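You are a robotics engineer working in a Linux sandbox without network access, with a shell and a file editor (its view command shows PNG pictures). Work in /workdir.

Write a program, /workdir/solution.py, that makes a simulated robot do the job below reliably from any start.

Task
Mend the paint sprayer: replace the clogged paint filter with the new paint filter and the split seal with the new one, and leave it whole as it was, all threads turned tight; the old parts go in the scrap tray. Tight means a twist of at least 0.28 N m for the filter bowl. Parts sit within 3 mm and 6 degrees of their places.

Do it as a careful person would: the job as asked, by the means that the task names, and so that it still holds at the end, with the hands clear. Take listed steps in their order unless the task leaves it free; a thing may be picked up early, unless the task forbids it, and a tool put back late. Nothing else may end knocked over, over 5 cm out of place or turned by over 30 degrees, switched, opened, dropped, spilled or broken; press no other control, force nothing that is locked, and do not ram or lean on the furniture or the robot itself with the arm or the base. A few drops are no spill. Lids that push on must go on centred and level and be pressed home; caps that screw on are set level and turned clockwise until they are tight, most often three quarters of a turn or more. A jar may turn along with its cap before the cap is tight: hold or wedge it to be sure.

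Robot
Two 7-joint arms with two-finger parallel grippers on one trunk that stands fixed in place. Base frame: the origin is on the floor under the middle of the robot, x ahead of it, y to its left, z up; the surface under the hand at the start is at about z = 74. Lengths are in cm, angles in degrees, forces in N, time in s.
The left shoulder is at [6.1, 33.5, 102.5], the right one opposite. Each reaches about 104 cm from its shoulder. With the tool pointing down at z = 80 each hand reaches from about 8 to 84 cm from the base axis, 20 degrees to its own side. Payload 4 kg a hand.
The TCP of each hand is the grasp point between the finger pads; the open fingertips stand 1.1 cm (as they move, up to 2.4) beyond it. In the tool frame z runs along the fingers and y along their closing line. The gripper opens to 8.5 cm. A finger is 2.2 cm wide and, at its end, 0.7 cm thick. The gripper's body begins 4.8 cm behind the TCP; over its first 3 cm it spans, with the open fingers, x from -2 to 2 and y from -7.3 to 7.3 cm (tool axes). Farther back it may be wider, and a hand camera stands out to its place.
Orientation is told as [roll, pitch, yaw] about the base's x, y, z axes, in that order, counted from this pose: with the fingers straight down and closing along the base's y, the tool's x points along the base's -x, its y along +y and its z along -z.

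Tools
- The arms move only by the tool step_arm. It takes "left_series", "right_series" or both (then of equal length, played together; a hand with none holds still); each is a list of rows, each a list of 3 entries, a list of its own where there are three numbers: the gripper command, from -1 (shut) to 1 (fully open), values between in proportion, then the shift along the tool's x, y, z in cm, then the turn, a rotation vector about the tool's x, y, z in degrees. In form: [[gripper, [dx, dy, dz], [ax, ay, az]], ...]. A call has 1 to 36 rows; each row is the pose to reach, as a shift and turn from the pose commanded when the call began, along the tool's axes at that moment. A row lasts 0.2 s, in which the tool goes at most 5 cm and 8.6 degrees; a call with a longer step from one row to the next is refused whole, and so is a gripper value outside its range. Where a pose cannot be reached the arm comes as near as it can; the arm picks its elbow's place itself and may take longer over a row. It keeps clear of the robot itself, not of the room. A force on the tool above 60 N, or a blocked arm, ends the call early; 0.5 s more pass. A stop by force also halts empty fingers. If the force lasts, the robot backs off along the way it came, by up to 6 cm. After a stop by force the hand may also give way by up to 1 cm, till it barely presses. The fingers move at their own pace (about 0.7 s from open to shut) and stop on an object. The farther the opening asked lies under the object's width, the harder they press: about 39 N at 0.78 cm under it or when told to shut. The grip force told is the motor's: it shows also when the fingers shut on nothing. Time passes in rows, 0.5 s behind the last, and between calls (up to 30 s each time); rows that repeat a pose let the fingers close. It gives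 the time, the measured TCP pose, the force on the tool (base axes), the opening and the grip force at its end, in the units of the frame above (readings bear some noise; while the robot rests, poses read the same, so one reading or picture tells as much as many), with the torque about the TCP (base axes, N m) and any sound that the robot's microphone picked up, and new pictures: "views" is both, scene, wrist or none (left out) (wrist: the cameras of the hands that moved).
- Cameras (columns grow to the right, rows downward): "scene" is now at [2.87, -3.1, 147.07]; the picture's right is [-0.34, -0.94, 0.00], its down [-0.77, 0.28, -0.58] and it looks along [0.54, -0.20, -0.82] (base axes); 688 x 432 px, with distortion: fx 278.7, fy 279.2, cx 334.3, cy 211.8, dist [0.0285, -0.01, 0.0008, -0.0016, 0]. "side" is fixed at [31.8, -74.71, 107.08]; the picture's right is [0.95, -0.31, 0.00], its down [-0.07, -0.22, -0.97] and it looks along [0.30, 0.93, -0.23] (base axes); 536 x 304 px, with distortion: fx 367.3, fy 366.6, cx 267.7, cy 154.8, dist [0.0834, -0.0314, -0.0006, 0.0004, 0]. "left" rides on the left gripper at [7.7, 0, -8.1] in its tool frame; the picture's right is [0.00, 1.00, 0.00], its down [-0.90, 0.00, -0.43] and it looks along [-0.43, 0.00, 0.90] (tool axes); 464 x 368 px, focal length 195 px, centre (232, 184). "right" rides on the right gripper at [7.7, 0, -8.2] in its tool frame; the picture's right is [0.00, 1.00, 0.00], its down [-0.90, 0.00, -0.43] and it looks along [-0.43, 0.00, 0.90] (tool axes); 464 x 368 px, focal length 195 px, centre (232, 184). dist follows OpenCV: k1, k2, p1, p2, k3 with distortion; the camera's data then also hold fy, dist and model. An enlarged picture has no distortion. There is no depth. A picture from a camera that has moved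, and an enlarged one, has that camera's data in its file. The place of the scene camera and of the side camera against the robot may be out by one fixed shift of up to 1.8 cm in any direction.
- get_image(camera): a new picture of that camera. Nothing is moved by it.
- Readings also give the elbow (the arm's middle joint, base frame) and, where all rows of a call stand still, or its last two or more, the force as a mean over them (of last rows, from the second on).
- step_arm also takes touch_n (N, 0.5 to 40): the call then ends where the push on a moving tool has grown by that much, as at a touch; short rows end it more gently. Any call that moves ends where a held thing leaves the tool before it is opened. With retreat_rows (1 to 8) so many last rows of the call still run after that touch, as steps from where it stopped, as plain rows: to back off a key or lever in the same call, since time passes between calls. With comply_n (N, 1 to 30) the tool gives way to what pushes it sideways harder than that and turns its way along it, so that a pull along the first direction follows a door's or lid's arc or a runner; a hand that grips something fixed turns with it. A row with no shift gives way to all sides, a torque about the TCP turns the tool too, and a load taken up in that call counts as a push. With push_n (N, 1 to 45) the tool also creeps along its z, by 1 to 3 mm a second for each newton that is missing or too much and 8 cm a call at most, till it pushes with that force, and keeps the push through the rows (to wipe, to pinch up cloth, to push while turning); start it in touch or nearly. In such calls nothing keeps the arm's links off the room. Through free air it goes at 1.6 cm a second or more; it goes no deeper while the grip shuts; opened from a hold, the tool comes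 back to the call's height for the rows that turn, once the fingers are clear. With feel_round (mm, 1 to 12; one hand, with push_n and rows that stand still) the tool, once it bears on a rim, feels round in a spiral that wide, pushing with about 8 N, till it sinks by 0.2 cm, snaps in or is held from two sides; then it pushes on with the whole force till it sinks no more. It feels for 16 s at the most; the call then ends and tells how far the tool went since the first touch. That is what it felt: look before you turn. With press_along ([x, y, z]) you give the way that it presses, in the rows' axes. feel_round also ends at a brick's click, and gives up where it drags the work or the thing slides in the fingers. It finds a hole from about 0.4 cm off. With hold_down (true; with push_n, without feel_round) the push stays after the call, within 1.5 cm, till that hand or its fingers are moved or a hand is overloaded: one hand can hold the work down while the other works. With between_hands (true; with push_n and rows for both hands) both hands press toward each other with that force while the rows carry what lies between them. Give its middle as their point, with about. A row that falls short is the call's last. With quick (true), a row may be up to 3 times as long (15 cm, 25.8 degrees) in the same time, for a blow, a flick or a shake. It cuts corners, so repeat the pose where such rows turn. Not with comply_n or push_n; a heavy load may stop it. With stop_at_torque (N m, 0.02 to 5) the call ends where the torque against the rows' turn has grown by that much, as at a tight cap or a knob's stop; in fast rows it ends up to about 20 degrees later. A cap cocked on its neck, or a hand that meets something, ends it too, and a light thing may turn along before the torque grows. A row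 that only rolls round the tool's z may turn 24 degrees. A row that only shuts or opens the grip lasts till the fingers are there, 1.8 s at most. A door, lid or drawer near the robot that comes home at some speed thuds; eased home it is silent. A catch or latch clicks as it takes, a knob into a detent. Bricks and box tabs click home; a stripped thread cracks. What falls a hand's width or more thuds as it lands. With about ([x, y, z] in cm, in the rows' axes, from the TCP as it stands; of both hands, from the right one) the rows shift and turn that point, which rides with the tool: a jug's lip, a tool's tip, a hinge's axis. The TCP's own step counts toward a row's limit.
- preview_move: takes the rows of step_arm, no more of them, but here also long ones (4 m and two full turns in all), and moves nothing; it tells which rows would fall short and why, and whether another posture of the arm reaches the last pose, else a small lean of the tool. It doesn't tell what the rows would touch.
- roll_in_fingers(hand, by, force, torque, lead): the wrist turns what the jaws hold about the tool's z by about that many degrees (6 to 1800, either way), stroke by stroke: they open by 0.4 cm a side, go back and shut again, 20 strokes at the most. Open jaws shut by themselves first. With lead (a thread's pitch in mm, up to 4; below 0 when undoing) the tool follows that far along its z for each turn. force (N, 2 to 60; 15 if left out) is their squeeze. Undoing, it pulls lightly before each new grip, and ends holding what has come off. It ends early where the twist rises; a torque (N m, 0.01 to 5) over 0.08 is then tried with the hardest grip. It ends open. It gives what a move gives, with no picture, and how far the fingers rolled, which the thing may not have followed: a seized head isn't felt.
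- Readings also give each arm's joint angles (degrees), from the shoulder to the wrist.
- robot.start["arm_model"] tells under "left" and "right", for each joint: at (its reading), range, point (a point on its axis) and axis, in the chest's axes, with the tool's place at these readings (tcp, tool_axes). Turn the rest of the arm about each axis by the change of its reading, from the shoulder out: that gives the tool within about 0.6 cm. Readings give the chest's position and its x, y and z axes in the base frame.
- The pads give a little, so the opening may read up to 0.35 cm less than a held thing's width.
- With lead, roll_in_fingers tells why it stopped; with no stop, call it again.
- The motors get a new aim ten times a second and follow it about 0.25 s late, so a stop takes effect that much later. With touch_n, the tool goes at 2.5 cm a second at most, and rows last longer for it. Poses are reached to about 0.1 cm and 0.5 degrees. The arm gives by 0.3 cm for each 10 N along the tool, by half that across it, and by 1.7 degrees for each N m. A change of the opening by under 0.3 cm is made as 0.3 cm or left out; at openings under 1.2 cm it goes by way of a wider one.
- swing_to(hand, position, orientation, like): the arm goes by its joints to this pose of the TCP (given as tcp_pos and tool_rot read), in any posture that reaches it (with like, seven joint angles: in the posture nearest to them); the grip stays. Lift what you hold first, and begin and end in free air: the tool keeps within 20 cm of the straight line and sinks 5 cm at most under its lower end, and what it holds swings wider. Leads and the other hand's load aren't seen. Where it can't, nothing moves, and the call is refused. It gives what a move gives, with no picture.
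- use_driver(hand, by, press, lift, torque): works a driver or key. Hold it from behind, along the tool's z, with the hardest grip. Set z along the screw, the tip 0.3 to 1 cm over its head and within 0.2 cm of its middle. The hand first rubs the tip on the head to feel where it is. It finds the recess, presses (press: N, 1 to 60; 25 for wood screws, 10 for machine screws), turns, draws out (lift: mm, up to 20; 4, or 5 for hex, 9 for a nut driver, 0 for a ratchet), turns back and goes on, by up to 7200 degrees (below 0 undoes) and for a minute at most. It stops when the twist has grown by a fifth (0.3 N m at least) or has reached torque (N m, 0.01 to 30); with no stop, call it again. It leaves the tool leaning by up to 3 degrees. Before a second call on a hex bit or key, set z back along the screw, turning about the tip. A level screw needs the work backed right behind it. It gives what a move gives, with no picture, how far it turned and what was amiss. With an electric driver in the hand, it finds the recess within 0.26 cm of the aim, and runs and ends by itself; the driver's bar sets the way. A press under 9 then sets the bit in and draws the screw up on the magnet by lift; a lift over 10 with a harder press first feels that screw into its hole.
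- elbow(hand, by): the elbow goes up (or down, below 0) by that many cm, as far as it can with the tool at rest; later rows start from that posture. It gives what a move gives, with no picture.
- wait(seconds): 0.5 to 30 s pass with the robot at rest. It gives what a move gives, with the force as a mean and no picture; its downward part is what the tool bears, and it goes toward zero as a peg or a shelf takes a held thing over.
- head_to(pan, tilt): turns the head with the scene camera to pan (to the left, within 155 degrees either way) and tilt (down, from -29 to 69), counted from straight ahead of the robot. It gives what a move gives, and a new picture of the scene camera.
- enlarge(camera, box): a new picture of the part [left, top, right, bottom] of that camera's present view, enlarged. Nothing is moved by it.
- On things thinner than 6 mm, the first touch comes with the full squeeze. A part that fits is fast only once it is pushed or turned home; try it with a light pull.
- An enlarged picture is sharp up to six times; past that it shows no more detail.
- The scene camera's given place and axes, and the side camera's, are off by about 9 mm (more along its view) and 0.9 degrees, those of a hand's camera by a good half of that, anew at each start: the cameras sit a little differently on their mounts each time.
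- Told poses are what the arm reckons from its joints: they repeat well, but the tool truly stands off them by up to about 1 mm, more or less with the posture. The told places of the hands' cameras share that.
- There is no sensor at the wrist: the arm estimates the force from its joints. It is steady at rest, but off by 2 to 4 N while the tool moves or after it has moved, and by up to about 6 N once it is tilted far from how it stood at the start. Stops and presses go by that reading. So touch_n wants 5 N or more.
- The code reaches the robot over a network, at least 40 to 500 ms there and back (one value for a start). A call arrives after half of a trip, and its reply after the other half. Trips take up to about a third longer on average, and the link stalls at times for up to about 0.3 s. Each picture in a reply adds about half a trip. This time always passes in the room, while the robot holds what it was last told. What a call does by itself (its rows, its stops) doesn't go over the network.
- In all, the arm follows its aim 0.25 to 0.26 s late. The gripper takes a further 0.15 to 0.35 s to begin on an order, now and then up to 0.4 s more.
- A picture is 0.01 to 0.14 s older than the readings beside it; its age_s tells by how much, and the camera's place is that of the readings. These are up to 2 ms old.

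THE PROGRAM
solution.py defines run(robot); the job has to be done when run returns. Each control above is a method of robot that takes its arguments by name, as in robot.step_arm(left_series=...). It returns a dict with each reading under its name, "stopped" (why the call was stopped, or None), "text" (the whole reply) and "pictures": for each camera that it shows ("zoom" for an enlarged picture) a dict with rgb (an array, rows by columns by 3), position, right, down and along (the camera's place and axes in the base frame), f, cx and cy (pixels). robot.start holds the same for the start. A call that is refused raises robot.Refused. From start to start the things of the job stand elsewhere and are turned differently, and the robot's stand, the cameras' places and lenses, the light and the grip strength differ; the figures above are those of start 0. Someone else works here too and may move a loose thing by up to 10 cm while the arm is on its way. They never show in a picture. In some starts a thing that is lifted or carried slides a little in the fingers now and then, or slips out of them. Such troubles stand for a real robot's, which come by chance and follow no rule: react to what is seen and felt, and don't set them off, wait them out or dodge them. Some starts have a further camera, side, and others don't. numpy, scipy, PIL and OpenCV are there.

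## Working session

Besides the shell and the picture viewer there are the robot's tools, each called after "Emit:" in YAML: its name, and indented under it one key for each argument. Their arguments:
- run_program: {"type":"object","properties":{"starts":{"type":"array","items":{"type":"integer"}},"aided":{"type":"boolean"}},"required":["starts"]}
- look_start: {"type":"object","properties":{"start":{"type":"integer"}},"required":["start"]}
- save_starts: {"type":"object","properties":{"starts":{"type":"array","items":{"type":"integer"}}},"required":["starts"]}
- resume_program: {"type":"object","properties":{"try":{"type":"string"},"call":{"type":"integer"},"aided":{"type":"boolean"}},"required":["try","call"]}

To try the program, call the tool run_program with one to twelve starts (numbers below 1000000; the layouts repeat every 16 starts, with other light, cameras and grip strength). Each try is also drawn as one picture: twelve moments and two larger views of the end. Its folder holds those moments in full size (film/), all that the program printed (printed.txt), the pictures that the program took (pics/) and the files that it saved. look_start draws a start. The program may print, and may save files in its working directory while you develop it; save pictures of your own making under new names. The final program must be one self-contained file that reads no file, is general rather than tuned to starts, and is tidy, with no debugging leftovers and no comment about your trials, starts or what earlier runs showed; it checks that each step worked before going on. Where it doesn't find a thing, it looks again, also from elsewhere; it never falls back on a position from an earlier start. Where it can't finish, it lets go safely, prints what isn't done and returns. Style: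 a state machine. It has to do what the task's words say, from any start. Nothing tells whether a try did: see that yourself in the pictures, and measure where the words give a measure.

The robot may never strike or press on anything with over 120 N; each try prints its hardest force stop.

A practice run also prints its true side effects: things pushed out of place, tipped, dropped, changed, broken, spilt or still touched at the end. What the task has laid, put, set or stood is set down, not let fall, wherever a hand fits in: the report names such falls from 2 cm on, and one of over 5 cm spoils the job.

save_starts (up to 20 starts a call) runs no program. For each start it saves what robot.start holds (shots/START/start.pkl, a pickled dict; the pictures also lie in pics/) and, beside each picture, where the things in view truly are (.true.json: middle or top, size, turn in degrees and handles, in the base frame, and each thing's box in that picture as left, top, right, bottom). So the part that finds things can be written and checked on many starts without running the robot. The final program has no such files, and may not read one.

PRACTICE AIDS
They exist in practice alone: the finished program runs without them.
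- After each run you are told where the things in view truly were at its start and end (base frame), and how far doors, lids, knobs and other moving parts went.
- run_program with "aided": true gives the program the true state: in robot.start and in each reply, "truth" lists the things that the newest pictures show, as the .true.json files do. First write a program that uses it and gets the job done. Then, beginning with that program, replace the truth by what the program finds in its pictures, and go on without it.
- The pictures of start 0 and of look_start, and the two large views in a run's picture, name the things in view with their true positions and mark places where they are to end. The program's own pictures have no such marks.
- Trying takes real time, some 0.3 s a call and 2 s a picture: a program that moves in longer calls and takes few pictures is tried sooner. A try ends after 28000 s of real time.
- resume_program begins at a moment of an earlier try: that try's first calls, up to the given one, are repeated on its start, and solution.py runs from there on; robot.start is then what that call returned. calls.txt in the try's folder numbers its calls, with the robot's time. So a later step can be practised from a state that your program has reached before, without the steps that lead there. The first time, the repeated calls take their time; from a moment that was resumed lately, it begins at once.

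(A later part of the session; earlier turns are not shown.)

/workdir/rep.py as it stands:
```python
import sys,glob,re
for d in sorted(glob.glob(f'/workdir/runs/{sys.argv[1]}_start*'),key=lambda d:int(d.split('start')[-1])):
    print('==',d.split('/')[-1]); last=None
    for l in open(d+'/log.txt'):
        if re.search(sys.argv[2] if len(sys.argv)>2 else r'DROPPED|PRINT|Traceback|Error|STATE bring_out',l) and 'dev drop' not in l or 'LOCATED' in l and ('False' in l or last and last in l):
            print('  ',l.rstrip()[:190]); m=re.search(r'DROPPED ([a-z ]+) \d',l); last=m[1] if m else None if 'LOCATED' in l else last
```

Emit:
run_program:
  starts: [8,2,300,301,302,303,304,305,309,314]
  aided: true

```text
start 8: the program ran to its end; ended at 853 s after 303 calls; force stops 0; side effects: none; picture: runs/054_start8/film.png
truly, at the start (base frame, cm): new seal middle [66.5, -7.5, 76.6], turned 180.0 degrees; new paint filter middle [75.9, -10.2, 78.8], turned -151.0 degrees; filter bowl middle [59.0, 5.0, 84.6], turned -90.0 degrees; scrap tray top [53.9, -11.3, 74.4], turned -109.0 degrees; scrap tray middle [53.9, -11.3, 75.5], turned -109.0 degrees; tub of joint compound middle [52.0, -57.0, 93.5], turned -76.0 degrees
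truly, at the end (base frame, cm): new seal middle [59.0, 5.0, 81.0], turned 178.0 degrees; new paint filter middle [59.0, 5.0, 84.4], turned -151.0 degrees; filter bowl middle [59.0, 5.0, 84.6], turned 128.0 degrees; clogged paint filter middle [55.7, -11.0, 75.6], turned -109.0 degrees; split seal middle [53.1, -14.0, 74.6], turned -165.0 degrees; scrap tray top [53.9, -11.3, 74.4], turned -109.0 degrees; tub of joint compound middle [52.0, -57.0, 93.5], turned -76.0 degrees; cup of water middle [51.0, -77.0, 93.5], turned -86.0 degrees; countertop sample middle [55.0, 39.5, 74.9], turned 3.0 degrees; brown mailer right front ear middle [49.8, 57.7, 74.1], turned to -0.0 degrees (shut 90.0, open 0.0); compound mixer paddle middle [75.7, -62.0, 126.9], turned to -0.0 degrees (shut 0.0, open 360.0); brown mailer right inner wall middle [59.0, 49.8, 74.1], turned to 0.0 degrees (shut 90.0, open 0.0); brown mailer right wall top middle [59.0, 53.3, 74.1], turned to 0.0 degrees (shut 90.0, open 0.0); brown mailer right outer wall middle [59.0, 56.9, 74.1], turned to 0.0 degrees (shut 90.0, open 0.0); brown mailer front wall middle [49.7, 70.0, 74.1], turned to 0.0 degrees (shut 90.0, open 0.0)
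truly, parts that move: compound mixer paddle turns from 0 (shut) to 360 (open) degrees: -0 at the start, -0 to -0 on the way, -0 at the end; brown mailer right front ear turns from 90 (shut) to 0 (open) degrees: -0 at the start, -0 to -0 on the way, -0 at the end; brown mailer right inner wall turns from 90 (shut) to 0 (open) degrees: 0 at the start, 0 to 0 on the way, 0 at the end; brown mailer right wall top turns from 90 (shut) to 0 (open) degrees: 0 at the start, 0 to 0 on the way, 0 at the end; brown mailer right outer wall turns from 90 (shut) to 0 (open) degrees: 0 at the start, 0 to 0 on the way, 0 at the end; brown mailer front wall turns from 90 (shut) to 0 (open) degrees: 0 at the start, 0 to 0 on the way, 0 at the end
put_on_bowl: dev drop
The sprayer is mended.

start 2: the program ran to its end; ended at 870 s after 309 calls; force stops 0; side effects: none; picture: runs/054_start2/film.png
truly, at the start (base frame, cm): new seal middle [66.5, -2.5, 76.6], turned 180.0 degrees; new paint filter middle [75.7, -11.0, 77.6], turned -57.0 degrees; filter bowl middle [59.0, 10.0, 84.6], turned -90.0 degrees; scrap tray top [71.1, 11.4, 74.4], turned 90.0 degrees
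truly, at the end (base frame, cm): new seal middle [59.1, 10.0, 81.0], turned 180.0 degrees; new paint filter middle [59.0, 9.9, 84.4], turned -58.0 degrees; filter bowl middle [59.0, 10.0, 84.6], turned -11.0 degrees; clogged paint filter middle [74.4, 13.7, 75.6], turned 151.0 degrees; split seal middle [75.4, 9.2, 74.6], turned 20.0 degrees; scrap tray top [71.2, 11.4, 74.4], turned 90.0 degrees; tub of joint compound middle [52.0, -52.0, 93.5], turned -76.0 degrees; cup of water middle [51.0, -72.0, 93.5], turned -86.0 degrees; countertop sample middle [55.0, 44.5, 74.9], turned 3.0 degrees; compound mixer paddle middle [75.7, -57.0, 126.9], turned to -0.0 degrees (shut 0.0, open 360.0); brown mailer right front ear middle [49.8, 62.7, 74.1], turned to -0.0 degrees (shut 90.0, open 0.0); brown mailer right inner wall middle [59.0, 54.8, 74.1], turned to 0.0 degrees (shut 90.0, open 0.0); brown mailer right wall top middle [59.0, 58.3, 74.1], turned to 0.0 degrees (shut 90.0, open 0.0); brown mailer right outer wall middle [59.0, 61.9, 74.1], turned to 0.0 degrees (shut 90.0, open 0.0)
truly, parts that move: compound mixer paddle turns from 0 (shut) to 360 (open) degrees: -0 at the start, -0 to -0 on the way, -0 at the end; brown mailer right front ear turns from 90 (shut) to 0 (open) degrees: -0 at the start, -0 to -0 on the way, -0 at the end; brown mailer right inner wall turns from 90 (shut) to 0 (open) degrees: 0 at the start, 0 to 0 on the way, 0 at the end; brown mailer right wall top turns from 90 (shut) to 0 (open) degrees: 0 at the start, 0 to 0 on the way, 0 at the end; brown mailer right outer wall turns from 90 (shut) to 0 (open) degrees: 0 at the start, 0 to 0 on the way, 0 at the end; brown mailer right back ear turns from 90 (shut) to 0 (open) degrees: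 0 at the start, 0 to 0 on the way, 0 at the end; brown mailer right lid wing turns from 90 (shut) to 0 (open) degrees: 0 at the start, 0 to 0 on the way, 0 at the end; brown mailer front wall turns from 90 (shut) to 0 (open) degrees: 0 at the start, 0 to 0 on the way, 0 at the end
put_on_bowl: dev drop
The sprayer is mended.

start 300: the program ran to its end; ended at 947 s after 287 calls; force stops 0; side effects: none; picture: runs/054_start300/film.png
truly, at the start (base frame, cm): new seal middle [66.5, -12.5, 76.6], turned 180.0 degrees; new paint filter middle [66.0, 4.1, 77.6], turned -125.0 degrees; filter bowl middle [59.0, 0.0, 84.6], turned -90.0 degrees; scrap tray top [52.1, -20.4, 74.4], turned -78.0 degrees; scrap tray middle [52.1, -20.4, 75.5], turned -78.0 degrees
truly, at the end (base frame, cm): new seal middle [59.0, 0.0, 81.0], turned -165.0 degrees; new paint filter middle [59.0, -0.1, 84.4], turned -124.0 degrees; filter bowl middle [59.0, 0.0, 84.6], turned -65.0 degrees; clogged paint filter middle [51.2, -22.3, 75.6], turned 12.0 degrees; split seal middle [54.9, -19.8, 74.6], turned -150.0 degrees; scrap tray top [52.1, -20.4, 74.4], turned -78.0 degrees; tub of joint compound middle [52.0, -62.0, 93.5], turned -76.0 degrees; brown mailer right front ear middle [49.8, 52.7, 74.1], turned to -0.0 degrees (shut 90.0, open 0.0); countertop sample middle [55.0, 34.5, 74.9], turned 3.0 degrees; brown mailer right inner wall middle [59.0, 44.8, 74.1], turned to 0.0 degrees (shut 90.0, open 0.0); brown mailer right wall top middle [59.0, 48.3, 74.1], turned to 0.0 degrees (shut 90.0, open 0.0); brown mailer right outer wall middle [59.0, 51.9, 74.1], turned to 0.0 degrees (shut 90.0, open 0.0); cup of water middle [51.0, -82.0, 93.5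], turned -86.0 degrees; brown mailer front wall middle [49.7, 65.0, 74.1], turned to 0.0 degrees (shut 90.0, open 0.0); brown mailer middle [59.0, 65.0, 74.1], turned -90.0 degrees
truly, parts that move: brown mailer right front ear turns from 90 (shut) to 0 (open) degrees: -0 at the start, -0 to -0 on the way, -0 at the end; brown mailer right inner wall turns from 90 (shut) to 0 (open) degrees: 0 at the start, 0 to 0 on the way, 0 at the end; brown mailer right wall top turns from 90 (shut) to 0 (open) degrees: 0 at the start, 0 to 0 on the way, 0 at the end; brown mailer right outer wall turns from 90 (shut) to 0 (open) degrees: 0 at the start, 0 to 0 on the way, 0 at the end; brown mailer front wall turns from 90 (shut) to 0 (open) degrees: 0 at the start, 0 to 0 on the way, 0 at the end; brown mailer right back ear turns from 90 (shut) to 0 (open) degrees: 0 at the start, 0 to 0 on the way, 0 at the end
take_off_bowl: the left hand was stopped: stopped in row 6 (left hand): the held thing left the tool; the commanded pose is now the measured one
take_off_bowl: dev drop
The sprayer is mended.

start 301: the program ran to its end; ended at 790 s after 268 calls; force stops 0; side effects: sprayer bowl on the floor; picture: runs/054_start301/film.png
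truly, at the start (base frame, cm): new seal middle [71.5, -2.5, 76.6], turned -180.0 degrees; new paint filter middle [71.7, -11.1, 77.6], turned 119.0 degrees; filter bowl middle [64.0, 10.0, 84.6], turned -90.0 degrees; scrap tray top [58.0, -11.3, 74.4], turned -110.0 degrees; scrap tray middle [58.0, -11.3, 75.5], turned -110.0 degrees; tub of joint compound middle [57.0, -52.0, 93.5], turned -76.0 degrees
truly, at the end (base frame, cm): new seal middle [64.1, 10.1, 81.0], turned 150.0 degrees; new paint filter middle [64.0, 10.0, 84.4], turned 134.0 degrees; filter bowl middle [35.6, -0.1, 2.6], turned -100.0 degrees; clogged paint filter middle [59.9, -10.3, 75.6], turned 71.0 degrees; split seal middle [56.7, -14.2, 74.6], turned -60.0 degrees; scrap tray top [58.0, -11.3, 74.4], turned -110.0 degrees; tub of joint compound middle [57.0, -52.0, 93.5], turned -76.0 degrees; cup of water middle [56.0, -72.0, 93.5], turned -86.0 degrees; countertop sample middle [60.0, 44.5, 74.9], turned 3.0 degrees; brown mailer right front ear middle [54.7, 62.8, 74.1], turned to -0.0 degrees (shut 90.0, open 0.0); brown mailer right inner wall middle [64.0, 54.8, 74.1], turned to 0.0 degrees (shut 90.0, open 0.0); brown mailer right wall top middle [64.0, 58.3, 74.1], turned to 0.0 degrees (shut 90.0, open 0.0)
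truly, parts that move: brown mailer right front ear turns from 90 (shut) to 0 (open) degrees: -0 at the start, -0 to -0 on the way, -0 at the end; brown mailer right inner wall turns from 90 (shut) to 0 (open) degrees: 0 at the start, 0 to 0 on the way, 0 at the end; brown mailer right wall top turns from 90 (shut) to 0 (open) degrees: 0 at the start, 0 to 0 on the way, 0 at the end; brown mailer right outer wall turns from 90 (shut) to 0 (open) degrees: 0 at the start, 0 to 0 on the way, 0 at the end; brown mailer front wall turns from 90 (shut) to 0 (open) degrees: 0 at the start, 0 to 0 on the way, 0 at the end; brown mailer right back ear turns from 90 (shut) to 0 (open) degrees: 0 at the start, 0 to 0 on the way, 0 at the end; brown mailer right lid wing turns from 90 (shut) to 0 (open) degrees: 0 at the start, 0 to 0 on the way, 0 at the end
put_on_bowl: dev drop
The bowl does not show anywhere.
Not done: the bowl is not on; the bowl is not tight.

start 302: the program ran to its end; ended at 599 s after 147 calls; force stops 0; side effects: none; picture: runs/054_start302/film.png
truly, at the start (base frame, cm): new seal middle [66.5, -7.5, 76.6], turned 180.0 degrees; new paint filter middle [67.7, -15.0, 77.6], turned -88.0 degrees; filter bowl middle [59.0, 5.0, 84.6], turned -90.0 degrees; scrap tray top [54.4, -8.5, 74.4], turned -105.0 degrees; countertop sample middle [55.0, 39.5, 74.9], turned 3.0 degrees; scrap tray middle [54.4, -8.5, 75.5], turned -105.0 degrees; tub of joint compound middle [52.0, -57.0, 93.5], turned -76.0 degrees
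truly, at the end (base frame, cm): new seal middle [66.5, -7.5, 76.6], turned 180.0 degrees; new paint filter middle [67.7, -15.0, 77.6], turned -88.0 degrees; filter bowl middle [19.5, -5.7, 7.2], turned -31.0 degrees; clogged paint filter middle [59.0, 5.0, 84.4], turned -90.0 degrees; split seal middle [59.0, 5.0, 81.0], turned -90.0 degrees; scrap tray top [54.4, -8.5, 74.4], turned -105.0 degrees; tub of joint compound middle [52.0, -57.0, 93.5], turned -76.0 degrees; cup of water middle [51.0, -77.0, 93.5], turned -86.0 degrees; countertop sample middle [55.0, 39.5, 74.9], turned 3.0 degrees; brown mailer right front ear middle [49.8, 57.7, 74.1], turned to -0.0 degrees (shut 90.0, open 0.0); compound mixer paddle middle [75.7, -62.0, 126.9], turned to -0.0 degrees (shut 0.0, open 360.0); brown mailer right inner wall middle [59.0, 49.8, 74.1], turned to 0.0 degrees (shut 90.0, open 0.0); brown mailer right wall top middle [59.0, 53.3, 74.1], turned to 0.0 degrees (shut 90.0, open 0.0); brown mailer right outer wall middle [59.0, 56.9, 74.1], turned to 0.0 degrees (shut 90.0, open 0.0); brown mailer front wall middle [49.7, 70.0, 74.1], turned to 0.0 degrees (shut 90.0, open 0.0)
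truly, parts that move: compound mixer paddle turns from 0 (shut) to 360 (open) degrees: -0 at the start, -0 to -0 on the way, -0 at the end; brown mailer right front ear turns from 90 (shut) to 0 (open) degrees: -0 at the start, -0 to -0 on the way, -0 at the end; brown mailer right inner wall turns from 90 (shut) to 0 (open) degrees: 0 at the start, 0 to 0 on the way, 0 at the end; brown mailer right wall top turns from 90 (shut) to 0 (open) degrees: 0 at the start, 0 to 0 on the way, 0 at the end; brown mailer right outer wall turns from 90 (shut) to 0 (open) degrees: 0 at the start, 0 to 0 on the way, 0 at the end; brown mailer front wall turns from 90 (shut) to 0 (open) degrees: 0 at the start, 0 to 0 on the way, 0 at the end; brown mailer right back ear turns from 90 (shut) to 0 (open) degrees: 0 at the start, 0 to 0 on the way, 0 at the end
take_off_bowl: dev drop
The bowl does not show anywhere.
Not done: the clogged filter is not in the tray; the split seal is not in the tray; the new seal is not fitted; the new filter is not fitted; the bowl is not on; the bowl is not tight.

start 303: the program ran to its end; ended at 816 s after 263 calls; force stops 0; side effects: sprayer old filter on the floor; picture: runs/054_start303/film.png
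truly, at the start (base frame, cm): new seal middle [66.5, -7.5, 76.6], turned 180.0 degrees; new paint filter middle [72.9, -15.9, 77.6], turned 67.0 degrees; filter bowl middle [59.0, 5.0, 84.6], turned -90.0 degrees; scrap tray top [54.8, -17.9, 74.4], turned -101.0 degrees; scrap tray middle [54.8, -17.9, 75.5], turned -101.0 degrees; countertop sample middle [55.0, 39.5, 74.9], turned 3.0 degrees
truly, at the end (base frame, cm): new seal middle [59.0, 5.0, 81.0], turned -165.0 degrees; new paint filter middle [59.0, 5.0, 84.4], turned 82.0 degrees; filter bowl middle [59.0, 5.0, 84.6], turned -174.0 degrees; clogged paint filter middle [48.7, -29.9, 1.2], turned -38.0 degrees; split seal middle [51.7, -17.5, 74.6], turned -135.0 degrees; scrap tray top [54.8, -18.0, 74.4], turned -101.0 degrees; tub of joint compound middle [52.0, -57.0, 93.5], turned -76.0 degrees; cup of water middle [51.0, -77.0, 93.5], turned -86.0 degrees; countertop sample middle [55.0, 39.5, 74.9], turned 3.0 degrees; brown mailer right front ear middle [49.8, 57.7, 74.1], turned to -0.0 degrees (shut 90.0, open 0.0); brown mailer right inner wall middle [59.0, 49.8, 74.1], turned to 0.0 degrees (shut 90.0, open 0.0); brown mailer right wall top middle [59.0, 53.3, 74.1], turned to 0.0 degrees (shut 90.0, open 0.0); brown mailer right outer wall middle [59.0, 56.9, 74.1], turned to 0.0 degrees (shut 90.0, open 0.0); brown mailer front wall middle [49.7, 70.0, 74.1], turned to 0.0 degrees (shut 90.0, open 0.0)
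truly, parts that move: brown mailer right front ear turns from 90 (shut) to 0 (open) degrees: -0 at the start, -0 to -0 on the way, -0 at the end; brown mailer right inner wall turns from 90 (shut) to 0 (open) degrees: 0 at the start, 0 to 0 on the way, 0 at the end; brown mailer right wall top turns from 90 (shut) to 0 (open) degrees: 0 at the start, 0 to 0 on the way, 0 at the end; brown mailer right outer wall turns from 90 (shut) to 0 (open) degrees: 0 at the start, 0 to 0 on the way, 0 at the end; brown mailer front wall turns from 90 (shut) to 0 (open) degrees: 0 at the start, 0 to 0 on the way, 0 at the end; brown mailer right back ear turns from 90 (shut) to 0 (open) degrees: 0 at the start, 0 to 0 on the way, 0 at the end
take_off_bowl: dev drop
The old filter does not show anywhere.
Not done: the clogged filter is not in the tray.

start 304: the program ran to its end; ended at 847 s after 276 calls; force stops 0; side effects: none; picture: runs/054_start304/film.png
truly, at the start (base frame, cm): new seal middle [66.5, -7.5, 76.6], turned 180.0 degrees; new paint filter middle [60.7, -2.3, 77.6], turned 95.0 degrees; filter bowl middle [59.0, 5.0, 84.6], turned -90.0 degrees; scrap tray top [50.8, -17.5, 74.4], turned -93.0 degrees; scrap tray middle [50.8, -17.5, 75.5], turned -93.0 degrees; tub of joint compound middle [52.0, -57.0, 93.5], turned -76.0 degrees
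truly, at the end (base frame, cm): new seal middle [59.1, 5.0, 81.0], turned -162.0 degrees; new paint filter middle [59.0, 4.9, 84.4], turned 101.0 degrees; filter bowl middle [59.0, 5.0, 84.6], turned 100.0 degrees; clogged paint filter middle [52.2, -19.3, 75.6], turned 176.0 degrees; split seal middle [47.6, -17.4, 74.6], turned -90.0 degrees; scrap tray top [50.9, -17.6, 74.4], turned -93.0 degrees; tub of joint compound middle [52.0, -57.0, 93.5], turned -76.0 degrees; cup of water middle [51.0, -77.0, 93.5], turned -86.0 degrees; countertop sample middle [55.0, 39.5, 74.9], turned 3.0 degrees; brown mailer right front ear middle [49.8, 57.7, 74.1], turned to -0.0 degrees (shut 90.0, open 0.0); compound mixer paddle middle [75.7, -62.0, 126.9], turned to -0.0 degrees (shut 0.0, open 360.0); brown mailer right inner wall middle [59.0, 49.8, 74.1], turned to 0.0 degrees (shut 90.0, open 0.0); brown mailer right wall top middle [59.0, 53.3, 74.1], turned to 0.0 degrees (shut 90.0, open 0.0); brown mailer right outer wall middle [59.0, 56.9, 74.1], turned to 0.0 degrees (shut 90.0, open 0.0); brown mailer front wall middle [49.7, 70.0, 74.1], turned to 0.0 degrees (shut 90.0, open 0.0)
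truly, parts that move: compound mixer paddle turns from 0 (shut) to 360 (open) degrees: -0 at the start, -0 to -0 on the way, -0 at the end; brown mailer right front ear turns from 90 (shut) to 0 (open) degrees: -0 at the start, -0 to -0 on the way, -0 at the end; brown mailer right inner wall turns from 90 (shut) to 0 (open) degrees: 0 at the start, 0 to 0 on the way, 0 at the end; brown mailer right wall top turns from 90 (shut) to 0 (open) degrees: 0 at the start, 0 to 0 on the way, 0 at the end; brown mailer right outer wall turns from 90 (shut) to 0 (open) degrees: 0 at the start, 0 to 0 on the way, 0 at the end; brown mailer front wall turns from 90 (shut) to 0 (open) degrees: 0 at the start, 0 to 0 on the way, 0 at the end; brown mailer right back ear turns from 90 (shut) to 0 (open) degrees: 0 at the start, 0 to 0 on the way, 0 at the end
take_off_bowl: dev drop
The sprayer is mended.

start 305: the program ran to its end; ended at 863 s after 287 calls; force stops 0; side effects: none; picture: runs/054_start305/film.png
truly, at the start (base frame, cm): new seal middle [66.5, -7.5, 76.6], turned 180.0 degrees; new paint filter middle [65.7, 1.5, 77.6], turned -12.0 degrees; filter bowl middle [59.0, 5.0, 84.6], turned -90.0 degrees; scrap tray top [51.6, -6.8, 74.4], turned -175.0 degrees; scrap tray middle [51.6, -6.8, 75.5], turned -175.0 degrees
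truly, at the end (base frame, cm): new seal middle [59.0, 5.0, 81.0], turned -150.0 degrees; new paint filter middle [59.0, 5.0, 84.4], turned 18.0 degrees; filter bowl middle [59.0, 5.0, 84.6], turned -68.0 degrees; clogged paint filter middle [50.5, -8.5, 75.6], turned -174.0 degrees; split seal middle [54.4, -6.4, 74.6], turned 150.0 degrees; scrap tray top [51.6, -6.8, 74.4], turned -175.0 degrees; tub of joint compound middle [52.0, -57.0, 93.5], turned -76.0 degrees; cup of water middle [51.0, -77.0, 93.5], turned -86.0 degrees; countertop sample middle [55.0, 39.5, 74.9], turned 3.0 degrees; brown mailer right front ear middle [49.8, 57.7, 74.1], turned to -0.0 degrees (shut 90.0, open 0.0); compound mixer paddle middle [75.7, -62.0, 126.9], turned to -0.0 degrees (shut 0.0, open 360.0); brown mailer right inner wall middle [59.0, 49.8, 74.1], turned to 0.0 degrees (shut 90.0, open 0.0); brown mailer right wall top middle [59.0, 53.3, 74.1], turned to 0.0 degrees (shut 90.0, open 0.0); brown mailer right outer wall middle [59.0, 56.9, 74.1], turned to 0.0 degrees (shut 90.0, open 0.0); brown mailer front wall middle [49.7, 70.0, 74.1], turned to 0.0 degrees (shut 90.0, open 0.0)
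truly, parts that move: compound mixer paddle turns from 0 (shut) to 360 (open) degrees: -0 at the start, -0 to -0 on the way, -0 at the end; brown mailer right front ear turns from 90 (shut) to 0 (open) degrees: -0 at the start, -0 to -0 on the way, -0 at the end; brown mailer right inner wall turns from 90 (shut) to 0 (open) degrees: 0 at the start, 0 to 0 on the way, 0 at the end; brown mailer right wall top turns from 90 (shut) to 0 (open) degrees: 0 at the start, 0 to 0 on the way, 0 at the end; brown mailer right outer wall turns from 90 (shut) to 0 (open) degrees: 0 at the start, 0 to 0 on the way, 0 at the end; brown mailer front wall turns from 90 (shut) to 0 (open) degrees: 0 at the start, 0 to 0 on the way, 0 at the end
take_off_bowl: dev drop
The sprayer is mended.

start 309: the program ran to its end; ended at 1221 s after 378 calls; force stops 0; side effects: none; picture: runs/054_start309/film.png
truly, at the start (base frame, cm): new seal middle [66.5, -12.5, 76.6], turned 180.0 degrees; new paint filter middle [51.5, 1.6, 77.6], turned -99.0 degrees; filter bowl middle [59.0, 0.0, 84.6], turned -90.0 degrees; scrap tray top [53.1, -11.7, 74.4], turned -98.0 degrees; countertop sample middle [55.0, 34.5, 74.9], turned 3.0 degrees
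truly, at the end (base frame, cm): new seal middle [59.0, -0.1, 81.0], turned -180.0 degrees; new paint filter middle [59.0, 0.0, 84.4], turned -125.0 degrees; filter bowl middle [59.0, 0.0, 84.6], turned 117.0 degrees; clogged paint filter middle [53.7, -13.1, 75.6], turned -99.0 degrees; split seal middle [52.3, -8.7, 74.6], turned -31.0 degrees; scrap tray top [51.7, -11.6, 74.4], turned -99.0 degrees; tub of joint compound middle [52.0, -62.0, 93.5], turned -76.0 degrees; brown mailer right front ear middle [49.8, 52.7, 74.1], turned to -0.0 degrees (shut 90.0, open 0.0); countertop sample middle [55.0, 34.5, 74.9], turned 3.0 degrees; brown mailer right inner wall middle [59.0, 44.8, 74.1], turned to 0.0 degrees (shut 90.0, open 0.0); brown mailer right wall top middle [59.0, 48.3, 74.1], turned to 0.0 degrees (shut 90.0, open 0.0); brown mailer right outer wall middle [59.0, 51.9, 74.1], turned to 0.0 degrees (shut 90.0, open 0.0); cup of water middle [51.0, -82.0, 93.5], turned -86.0 degrees; brown mailer front wall middle [49.7, 65.0, 74.1], turned to 0.0 degrees (shut 90.0, open 0.0); compound mixer paddle middle [75.7, -67.0, 126.9], turned to -0.0 degrees (shut 0.0, open 360.0); brown mailer middle [59.0, 65.0, 74.1], turned -90.0 degrees
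truly, parts that move: compound mixer paddle turns from 0 (shut) to 360 (open) degrees: -0 at the start, -0 to -0 on the way, -0 at the end; brown mailer right front ear turns from 90 (shut) to 0 (open) degrees: -0 at the start, -0 to -0 on the way, -0 at the end; brown mailer right inner wall turns from 90 (shut) to 0 (open) degrees: 0 at the start, 0 to 0 on the way, 0 at the end; brown mailer right wall top turns from 90 (shut) to 0 (open) degrees: 0 at the start, 0 to 0 on the way, 0 at the end; brown mailer right outer wall turns from 90 (shut) to 0 (open) degrees: 0 at the start, 0 to 0 on the way, 0 at the end; brown mailer front wall turns from 90 (shut) to 0 (open) degrees: 0 at the start, 0 to 0 on the way, 0 at the end; brown mailer right back ear turns from 90 (shut) to 0 (open) degrees: 0 at the start, 0 to 0 on the way, 0 at the end
put_on_bowl: dev drop
bring_out: the bowl is not where it was
put_on_bowl: the right hand was stopped: stopped in row 3 (right hand): the held thing left the tool; the commanded pose is now the measured one
The sprayer is mended.

start 314: the program ran to its end; ended at 947 s after 298 calls; force stops 0; side effects: none; picture: runs/054_start314/film.png
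truly, at the start (base frame, cm): new seal middle [66.5, -7.5, 76.6], turned 180.0 degrees; new paint filter middle [75.4, 2.0, 77.6], turned 89.0 degrees; filter bowl middle [59.0, 5.0, 84.6], turned -90.0 degrees; scrap tray top [51.6, -17.0, 74.4], turned -93.0 degrees; scrap tray middle [51.6, -17.0, 75.5], turned -93.0 degrees
truly, at the end (base frame, cm): new seal middle [58.9, 4.9, 81.0], turned 179.0 degrees; new paint filter middle [59.0, 5.0, 84.4], turned 107.0 degrees; filter bowl middle [59.0, 5.0, 84.6], turned -15.0 degrees; clogged paint filter middle [53.0, -18.8, 75.6], turned -3.0 degrees; split seal middle [48.5, -16.8, 74.6], turned -71.0 degrees; scrap tray top [51.6, -17.0, 74.4], turned -93.0 degrees; tub of joint compound middle [52.0, -57.0, 93.5], turned -76.0 degrees; cup of water middle [51.0, -77.0, 93.5], turned -86.0 degrees; countertop sample middle [55.0, 39.5, 74.9], turned 3.0 degrees; brown mailer right front ear middle [49.8, 57.7, 74.1], turned to -0.0 degrees (shut 90.0, open 0.0); compound mixer paddle middle [75.7, -62.0, 126.9], turned to -0.0 degrees (shut 0.0, open 360.0); brown mailer right inner wall middle [59.0, 49.8, 74.1], turned to 0.0 degrees (shut 90.0, open 0.0); brown mailer right wall top middle [59.0, 53.3, 74.1], turned to 0.0 degrees (shut 90.0, open 0.0); brown mailer right outer wall middle [59.0, 56.9, 74.1], turned to 0.0 degrees (shut 90.0, open 0.0); brown mailer front wall middle [49.7, 70.0, 74.1], turned to 0.0 degrees (shut 90.0, open 0.0)
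truly, parts that move: compound mixer paddle turns from 0 (shut) to 360 (open) degrees: -0 at the start, -0 to -0 on the way, -0 at the end; brown mailer right front ear turns from 90 (shut) to 0 (open) degrees: -0 at the start, -0 to -0 on the way, -0 at the end; brown mailer right inner wall turns from 90 (shut) to 0 (open) degrees: 0 at the start, 0 to 0 on the way, 0 at the end; brown mailer right wall top turns from 90 (shut) to 0 (open) degrees: 0 at the start, 0 to 0 on the way, 0 at the end; brown mailer right outer wall turns from 90 (shut) to 0 (open) degrees: 0 at the start, 0 to 0 on the way, 0 at the end; brown mailer front wall turns from 90 (shut) to 0 (open) degrees: 0 at the start, 0 to 0 on the way, 0 at the end; brown mailer right back ear turns from 90 (shut) to 0 (open) degrees: 0 at the start, 0 to 0 on the way, 0 at the end
put_on_bowl: dev drop
The sprayer is mended.
```

```bash
cd /workdir; python rep.py 054 | awk '/^==/{delete s} !s[substr($0,22)]++' | cut -c1-170
```

```text
== 054_start2
   [208  507.5  18.5] DROPPED bowl 0.93 [58.92 10.   95.9 ]
   [216  524.4  28.0] LOCATED bowl True [68.77 11.97 76.89] [ 0.13 -0.99  0.  ] truth ([68.8, 11.9, 77.0], 91)
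   [230  555.9  34.5] STATE bring_out
   [309  870.2  44.2] PRINT The sprayer is mended.
== 054_start8
   [203  498.1  18.3] DROPPED bowl 0.72 [63.67  6.64 95.91]
   [211  515.0  27.5] LOCATED bowl True [72.87  7.25 76.49] [1.   0.08 0.  ] truth ([73.0, 7.2, 76.6], 91)
   [217  529.6  31.0] STATE bring_out
   [303  852.5  72.5] PRINT The sprayer is mended.
== 054_start300
   [ 68  293.7   8.5] PRINT take_off_bowl: the left hand was stopped: stopped in row 6 (left hand): the held thing left the tool; the commanded pose is now the measured o
   [ 98  378.6  23.2] DROPPED bowl 0.93 [52.74 -8.4  86.3 ]
   [108  408.0  34.9] LOCATED bowl True [51.29 -0.85 76.49] [-0.28  0.96  0.  ] truth ([50.9, -1.0, 76.6], 91)
   [118  435.4  40.6] STATE bring_out
   [287  946.9  70.7] PRINT The sprayer is mended.
== 054_start301
   [207  553.3  17.2] DROPPED bowl 0.33 [57.67  1.66 91.12]
   [257  761.4 129.1] LOCATED bowl False   truth ([35.6, -0.1, 2.6], 91)
   [257  761.4 129.1] PRINT The bowl does not show anywhere.
   [268  790.1 131.8] PRINT Not done: the bowl is not on; the bowl is not tight.
== 054_start302
   [ 75  308.4   7.9] DROPPED bowl 0.73 [49.79 18.31 93.55]
   [133  560.5 133.2] LOCATED bowl False   truth ([19.5, -5.7, 7.2], 91)
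   [133  560.5 133.2] PRINT The bowl does not show anywhere.
   [147  599.2 139.1] PRINT Not done: the clogged filter is not in the tray; the split seal is not in the tray; the new seal is not fitted; the new filter is not fitted; 
== 054_start303
   [ 73  266.9   7.4] DROPPED bowl 0.35 [61.4   4.76 95.92]
   [ 87  309.5  30.8] LOCATED bowl True [82.83  2.36 76.49] [-1.   -0.01  0.  ] truth ([82.8, 2.3, 76.6], 91)
   [129  409.4  67.3] LOCATED old filter False   truth None
   [129  409.4  67.3] PRINT The old filter does not show anywhere.
   [134  422.3  69.0] STATE bring_out
   [263  815.4  95.9] PRINT Not done: the clogged filter is not in the tray.
== 054_start304
   [ 67  263.8   8.3] DROPPED bowl 0.74 [66.27  8.26 95.9 ]
   [ 76  288.4  20.6] LOCATED bowl True [73.14  7.83 76.49] [ 1.   -0.07  0.  ] truth ([73.3, 7.8, 76.6], 91)
   [ 87  314.3  25.3] STATE bring_out
   [276  846.8  67.7] PRINT The sprayer is mended.
== 054_start305
   [ 71  263.0   8.0] DROPPED bowl 0.88 [69.16  7.39 88.7 ]
   [ 80  287.2  19.2] LOCATED bowl True [74.45  6.99 76.49] [ 0.99 -0.14  0.  ] truth ([74.6, 7.0, 76.6], 91)
   [ 90  309.1  25.0] STATE bring_out
   [287  863.0  81.9] PRINT The sprayer is mended.
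== 054_start309
   [199  583.2  19.2] DROPPED bowl 0.37 [66.3  -3.25 91.14]
   [209  612.3  34.7] LOCATED bowl True [61.15 -8.69 76.49] [-0.13 -0.99  0.  ] truth ([61.2, -9.0, 77.0], 95)
   [215  631.7  37.8] STATE bring_out
   [222  660.3  46.9] PRINT bring_out: the bowl is not where it was
   [308  888.5  85.3] PRINT put_on_bowl: the right hand was stopped: stopped in row 3 (right hand): the held thing left the tool; the commanded pose is now the measured o
   [378 1221.2 120.8] PRINT The sprayer is mended.
== 054_start314
   [196  547.4  18.1] DROPPED bowl 0.26 [68.19  6.18 88.7 ]
   [204  568.6  30.3] LOCATED bowl True [68.37  2.15 76.49] [-0.99  0.12  0.  ] truth ([68.5, 2.2, 76.6], 91)
   [211  589.7  33.2] STATE bring_out
   [298  947.2  76.3] PRINT The sprayer is mended.
```

```bash
cd /workdir && ls && wc -l src/*.py && cat build.sh && cat final.py && ls runs | tail -15
```

```text
base.py
build.sh
collect.py
dev_drop.py
dev_job.py
dev_log.py
dev_util.py
devlib.py
devplan.py
ed.py
exp.py
final.py
final_044.py
meas1.py
meas2.py
meas3.py
meas4.py
meas5.py
meas6.py
mont.py
mres.sh
pics
rep.py
resume.sh
runs
sheet.py
shots
solution.py
src
src_bak_027
src_bak_035
src_bak_039
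src_bak_044
src_bak_048
src_bak_052
start0
t1.py
t10.py
t11.py
t12.py
t13.py
t14.py
t15.py
t16.py
t17.py
t18.py
t19.py
t2.py
t20.py
t21.py
t22.py
t23.py
t24.py
t25.py
t26.py
t27.py
t28.py
t29.py
t3.py
t30.py
t31.py
t32.py
t33.py
t34.py
t35.py
t36.py
t37.py
t38.py
t39.py
t4.py
t40.py
t41.py
t42.py
t43.py
t44.py
t45.py
t46.py
t47.py
t5.py
t6.py
t7.py
t8.py
t9.py
x_all.py
x_bowl.py
x_bowl2.py
x_bowl3.py
   120 src/00_header.py
   154 src/10_geometry.py
   254 src/20_vision.py
   236 src/30_arm.py
   338 src/40_bench.py
   285 src/50_find.py
   151 src/52_find2.py
   386 src/60_work.py
   298 src/70_job.py
  2222 total
#!/bin/bash
cd /workdir; cat src/*.py dev_log.py dev_job.py "$@" > solution.py; python -m pyflakes solution.py 2>/dev/null | head; python -c "import ast;ast.parse(open('solution.py').read())"; date
import glob,re,ast,collections
s='\n\n'.join(open(f).read().strip('\n')+'\n' for f in sorted(glob.glob('/workdir/src/*.py')))
s=''.join(l for l in s.splitlines(True) if not re.match(r'\s*(if [^:]*: )?log\(',l))
a='''    def run(self, state="survey"):
        while'''
assert a in s
s=s.replace(a,'''    def run(self):
        state = "survey"
        while''')
assert 'log(' not in s.replace('np.log(','') and '_snap' not in s and '_tr(' not in s and 'truth' not in s
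t=ast.parse(s)
words=collections.Counter(re.findall(r'\w+',s))
for n in ast.walk(t):
    names=[]
    if isinstance(n,(ast.FunctionDef,ast.ClassDef)): names=[n.name]+([x.arg for x in n.args.args] if isinstance(n,ast.FunctionDef) else [])
    if isinstance(n,ast.Name) and isinstance(n.ctx,ast.Store): names=[n.id]
    if isinstance(n,ast.Attribute) and isinstance(n.ctx,ast.Store): names=[n.attr]
    for k in names:
        if words[k]<2: print('unused',k)
    if isinstance(n,ast.FunctionDef):
        loads={x.id for x in ast.walk(n) if isinstance(x,ast.Name) and isinstance(x.ctx,ast.Load)}
        for x in ast.walk(n):
            k=x.id if isinstance(x,ast.Name) and isinstance(x.ctx,ast.Store) else x.arg if isinstance(x,ast.arg) else None
            if k and k not in loads and k not in('_','self'): print('unused local',n.name,k)
for i,l in enumerate(s.splitlines(),1):
    if len(l)>120: print('long',i,len(l),l.strip()[:70])
open('/workdir/solution.py','w').write(s); print(len(s.splitlines()),'lines')
053_start4
053_start6
053_start7
053_start8
053_start9
054_start2
054_start300
054_start301
054_start302
054_start303
054_start304
054_start305
054_start309
054_start314
054_start8
```

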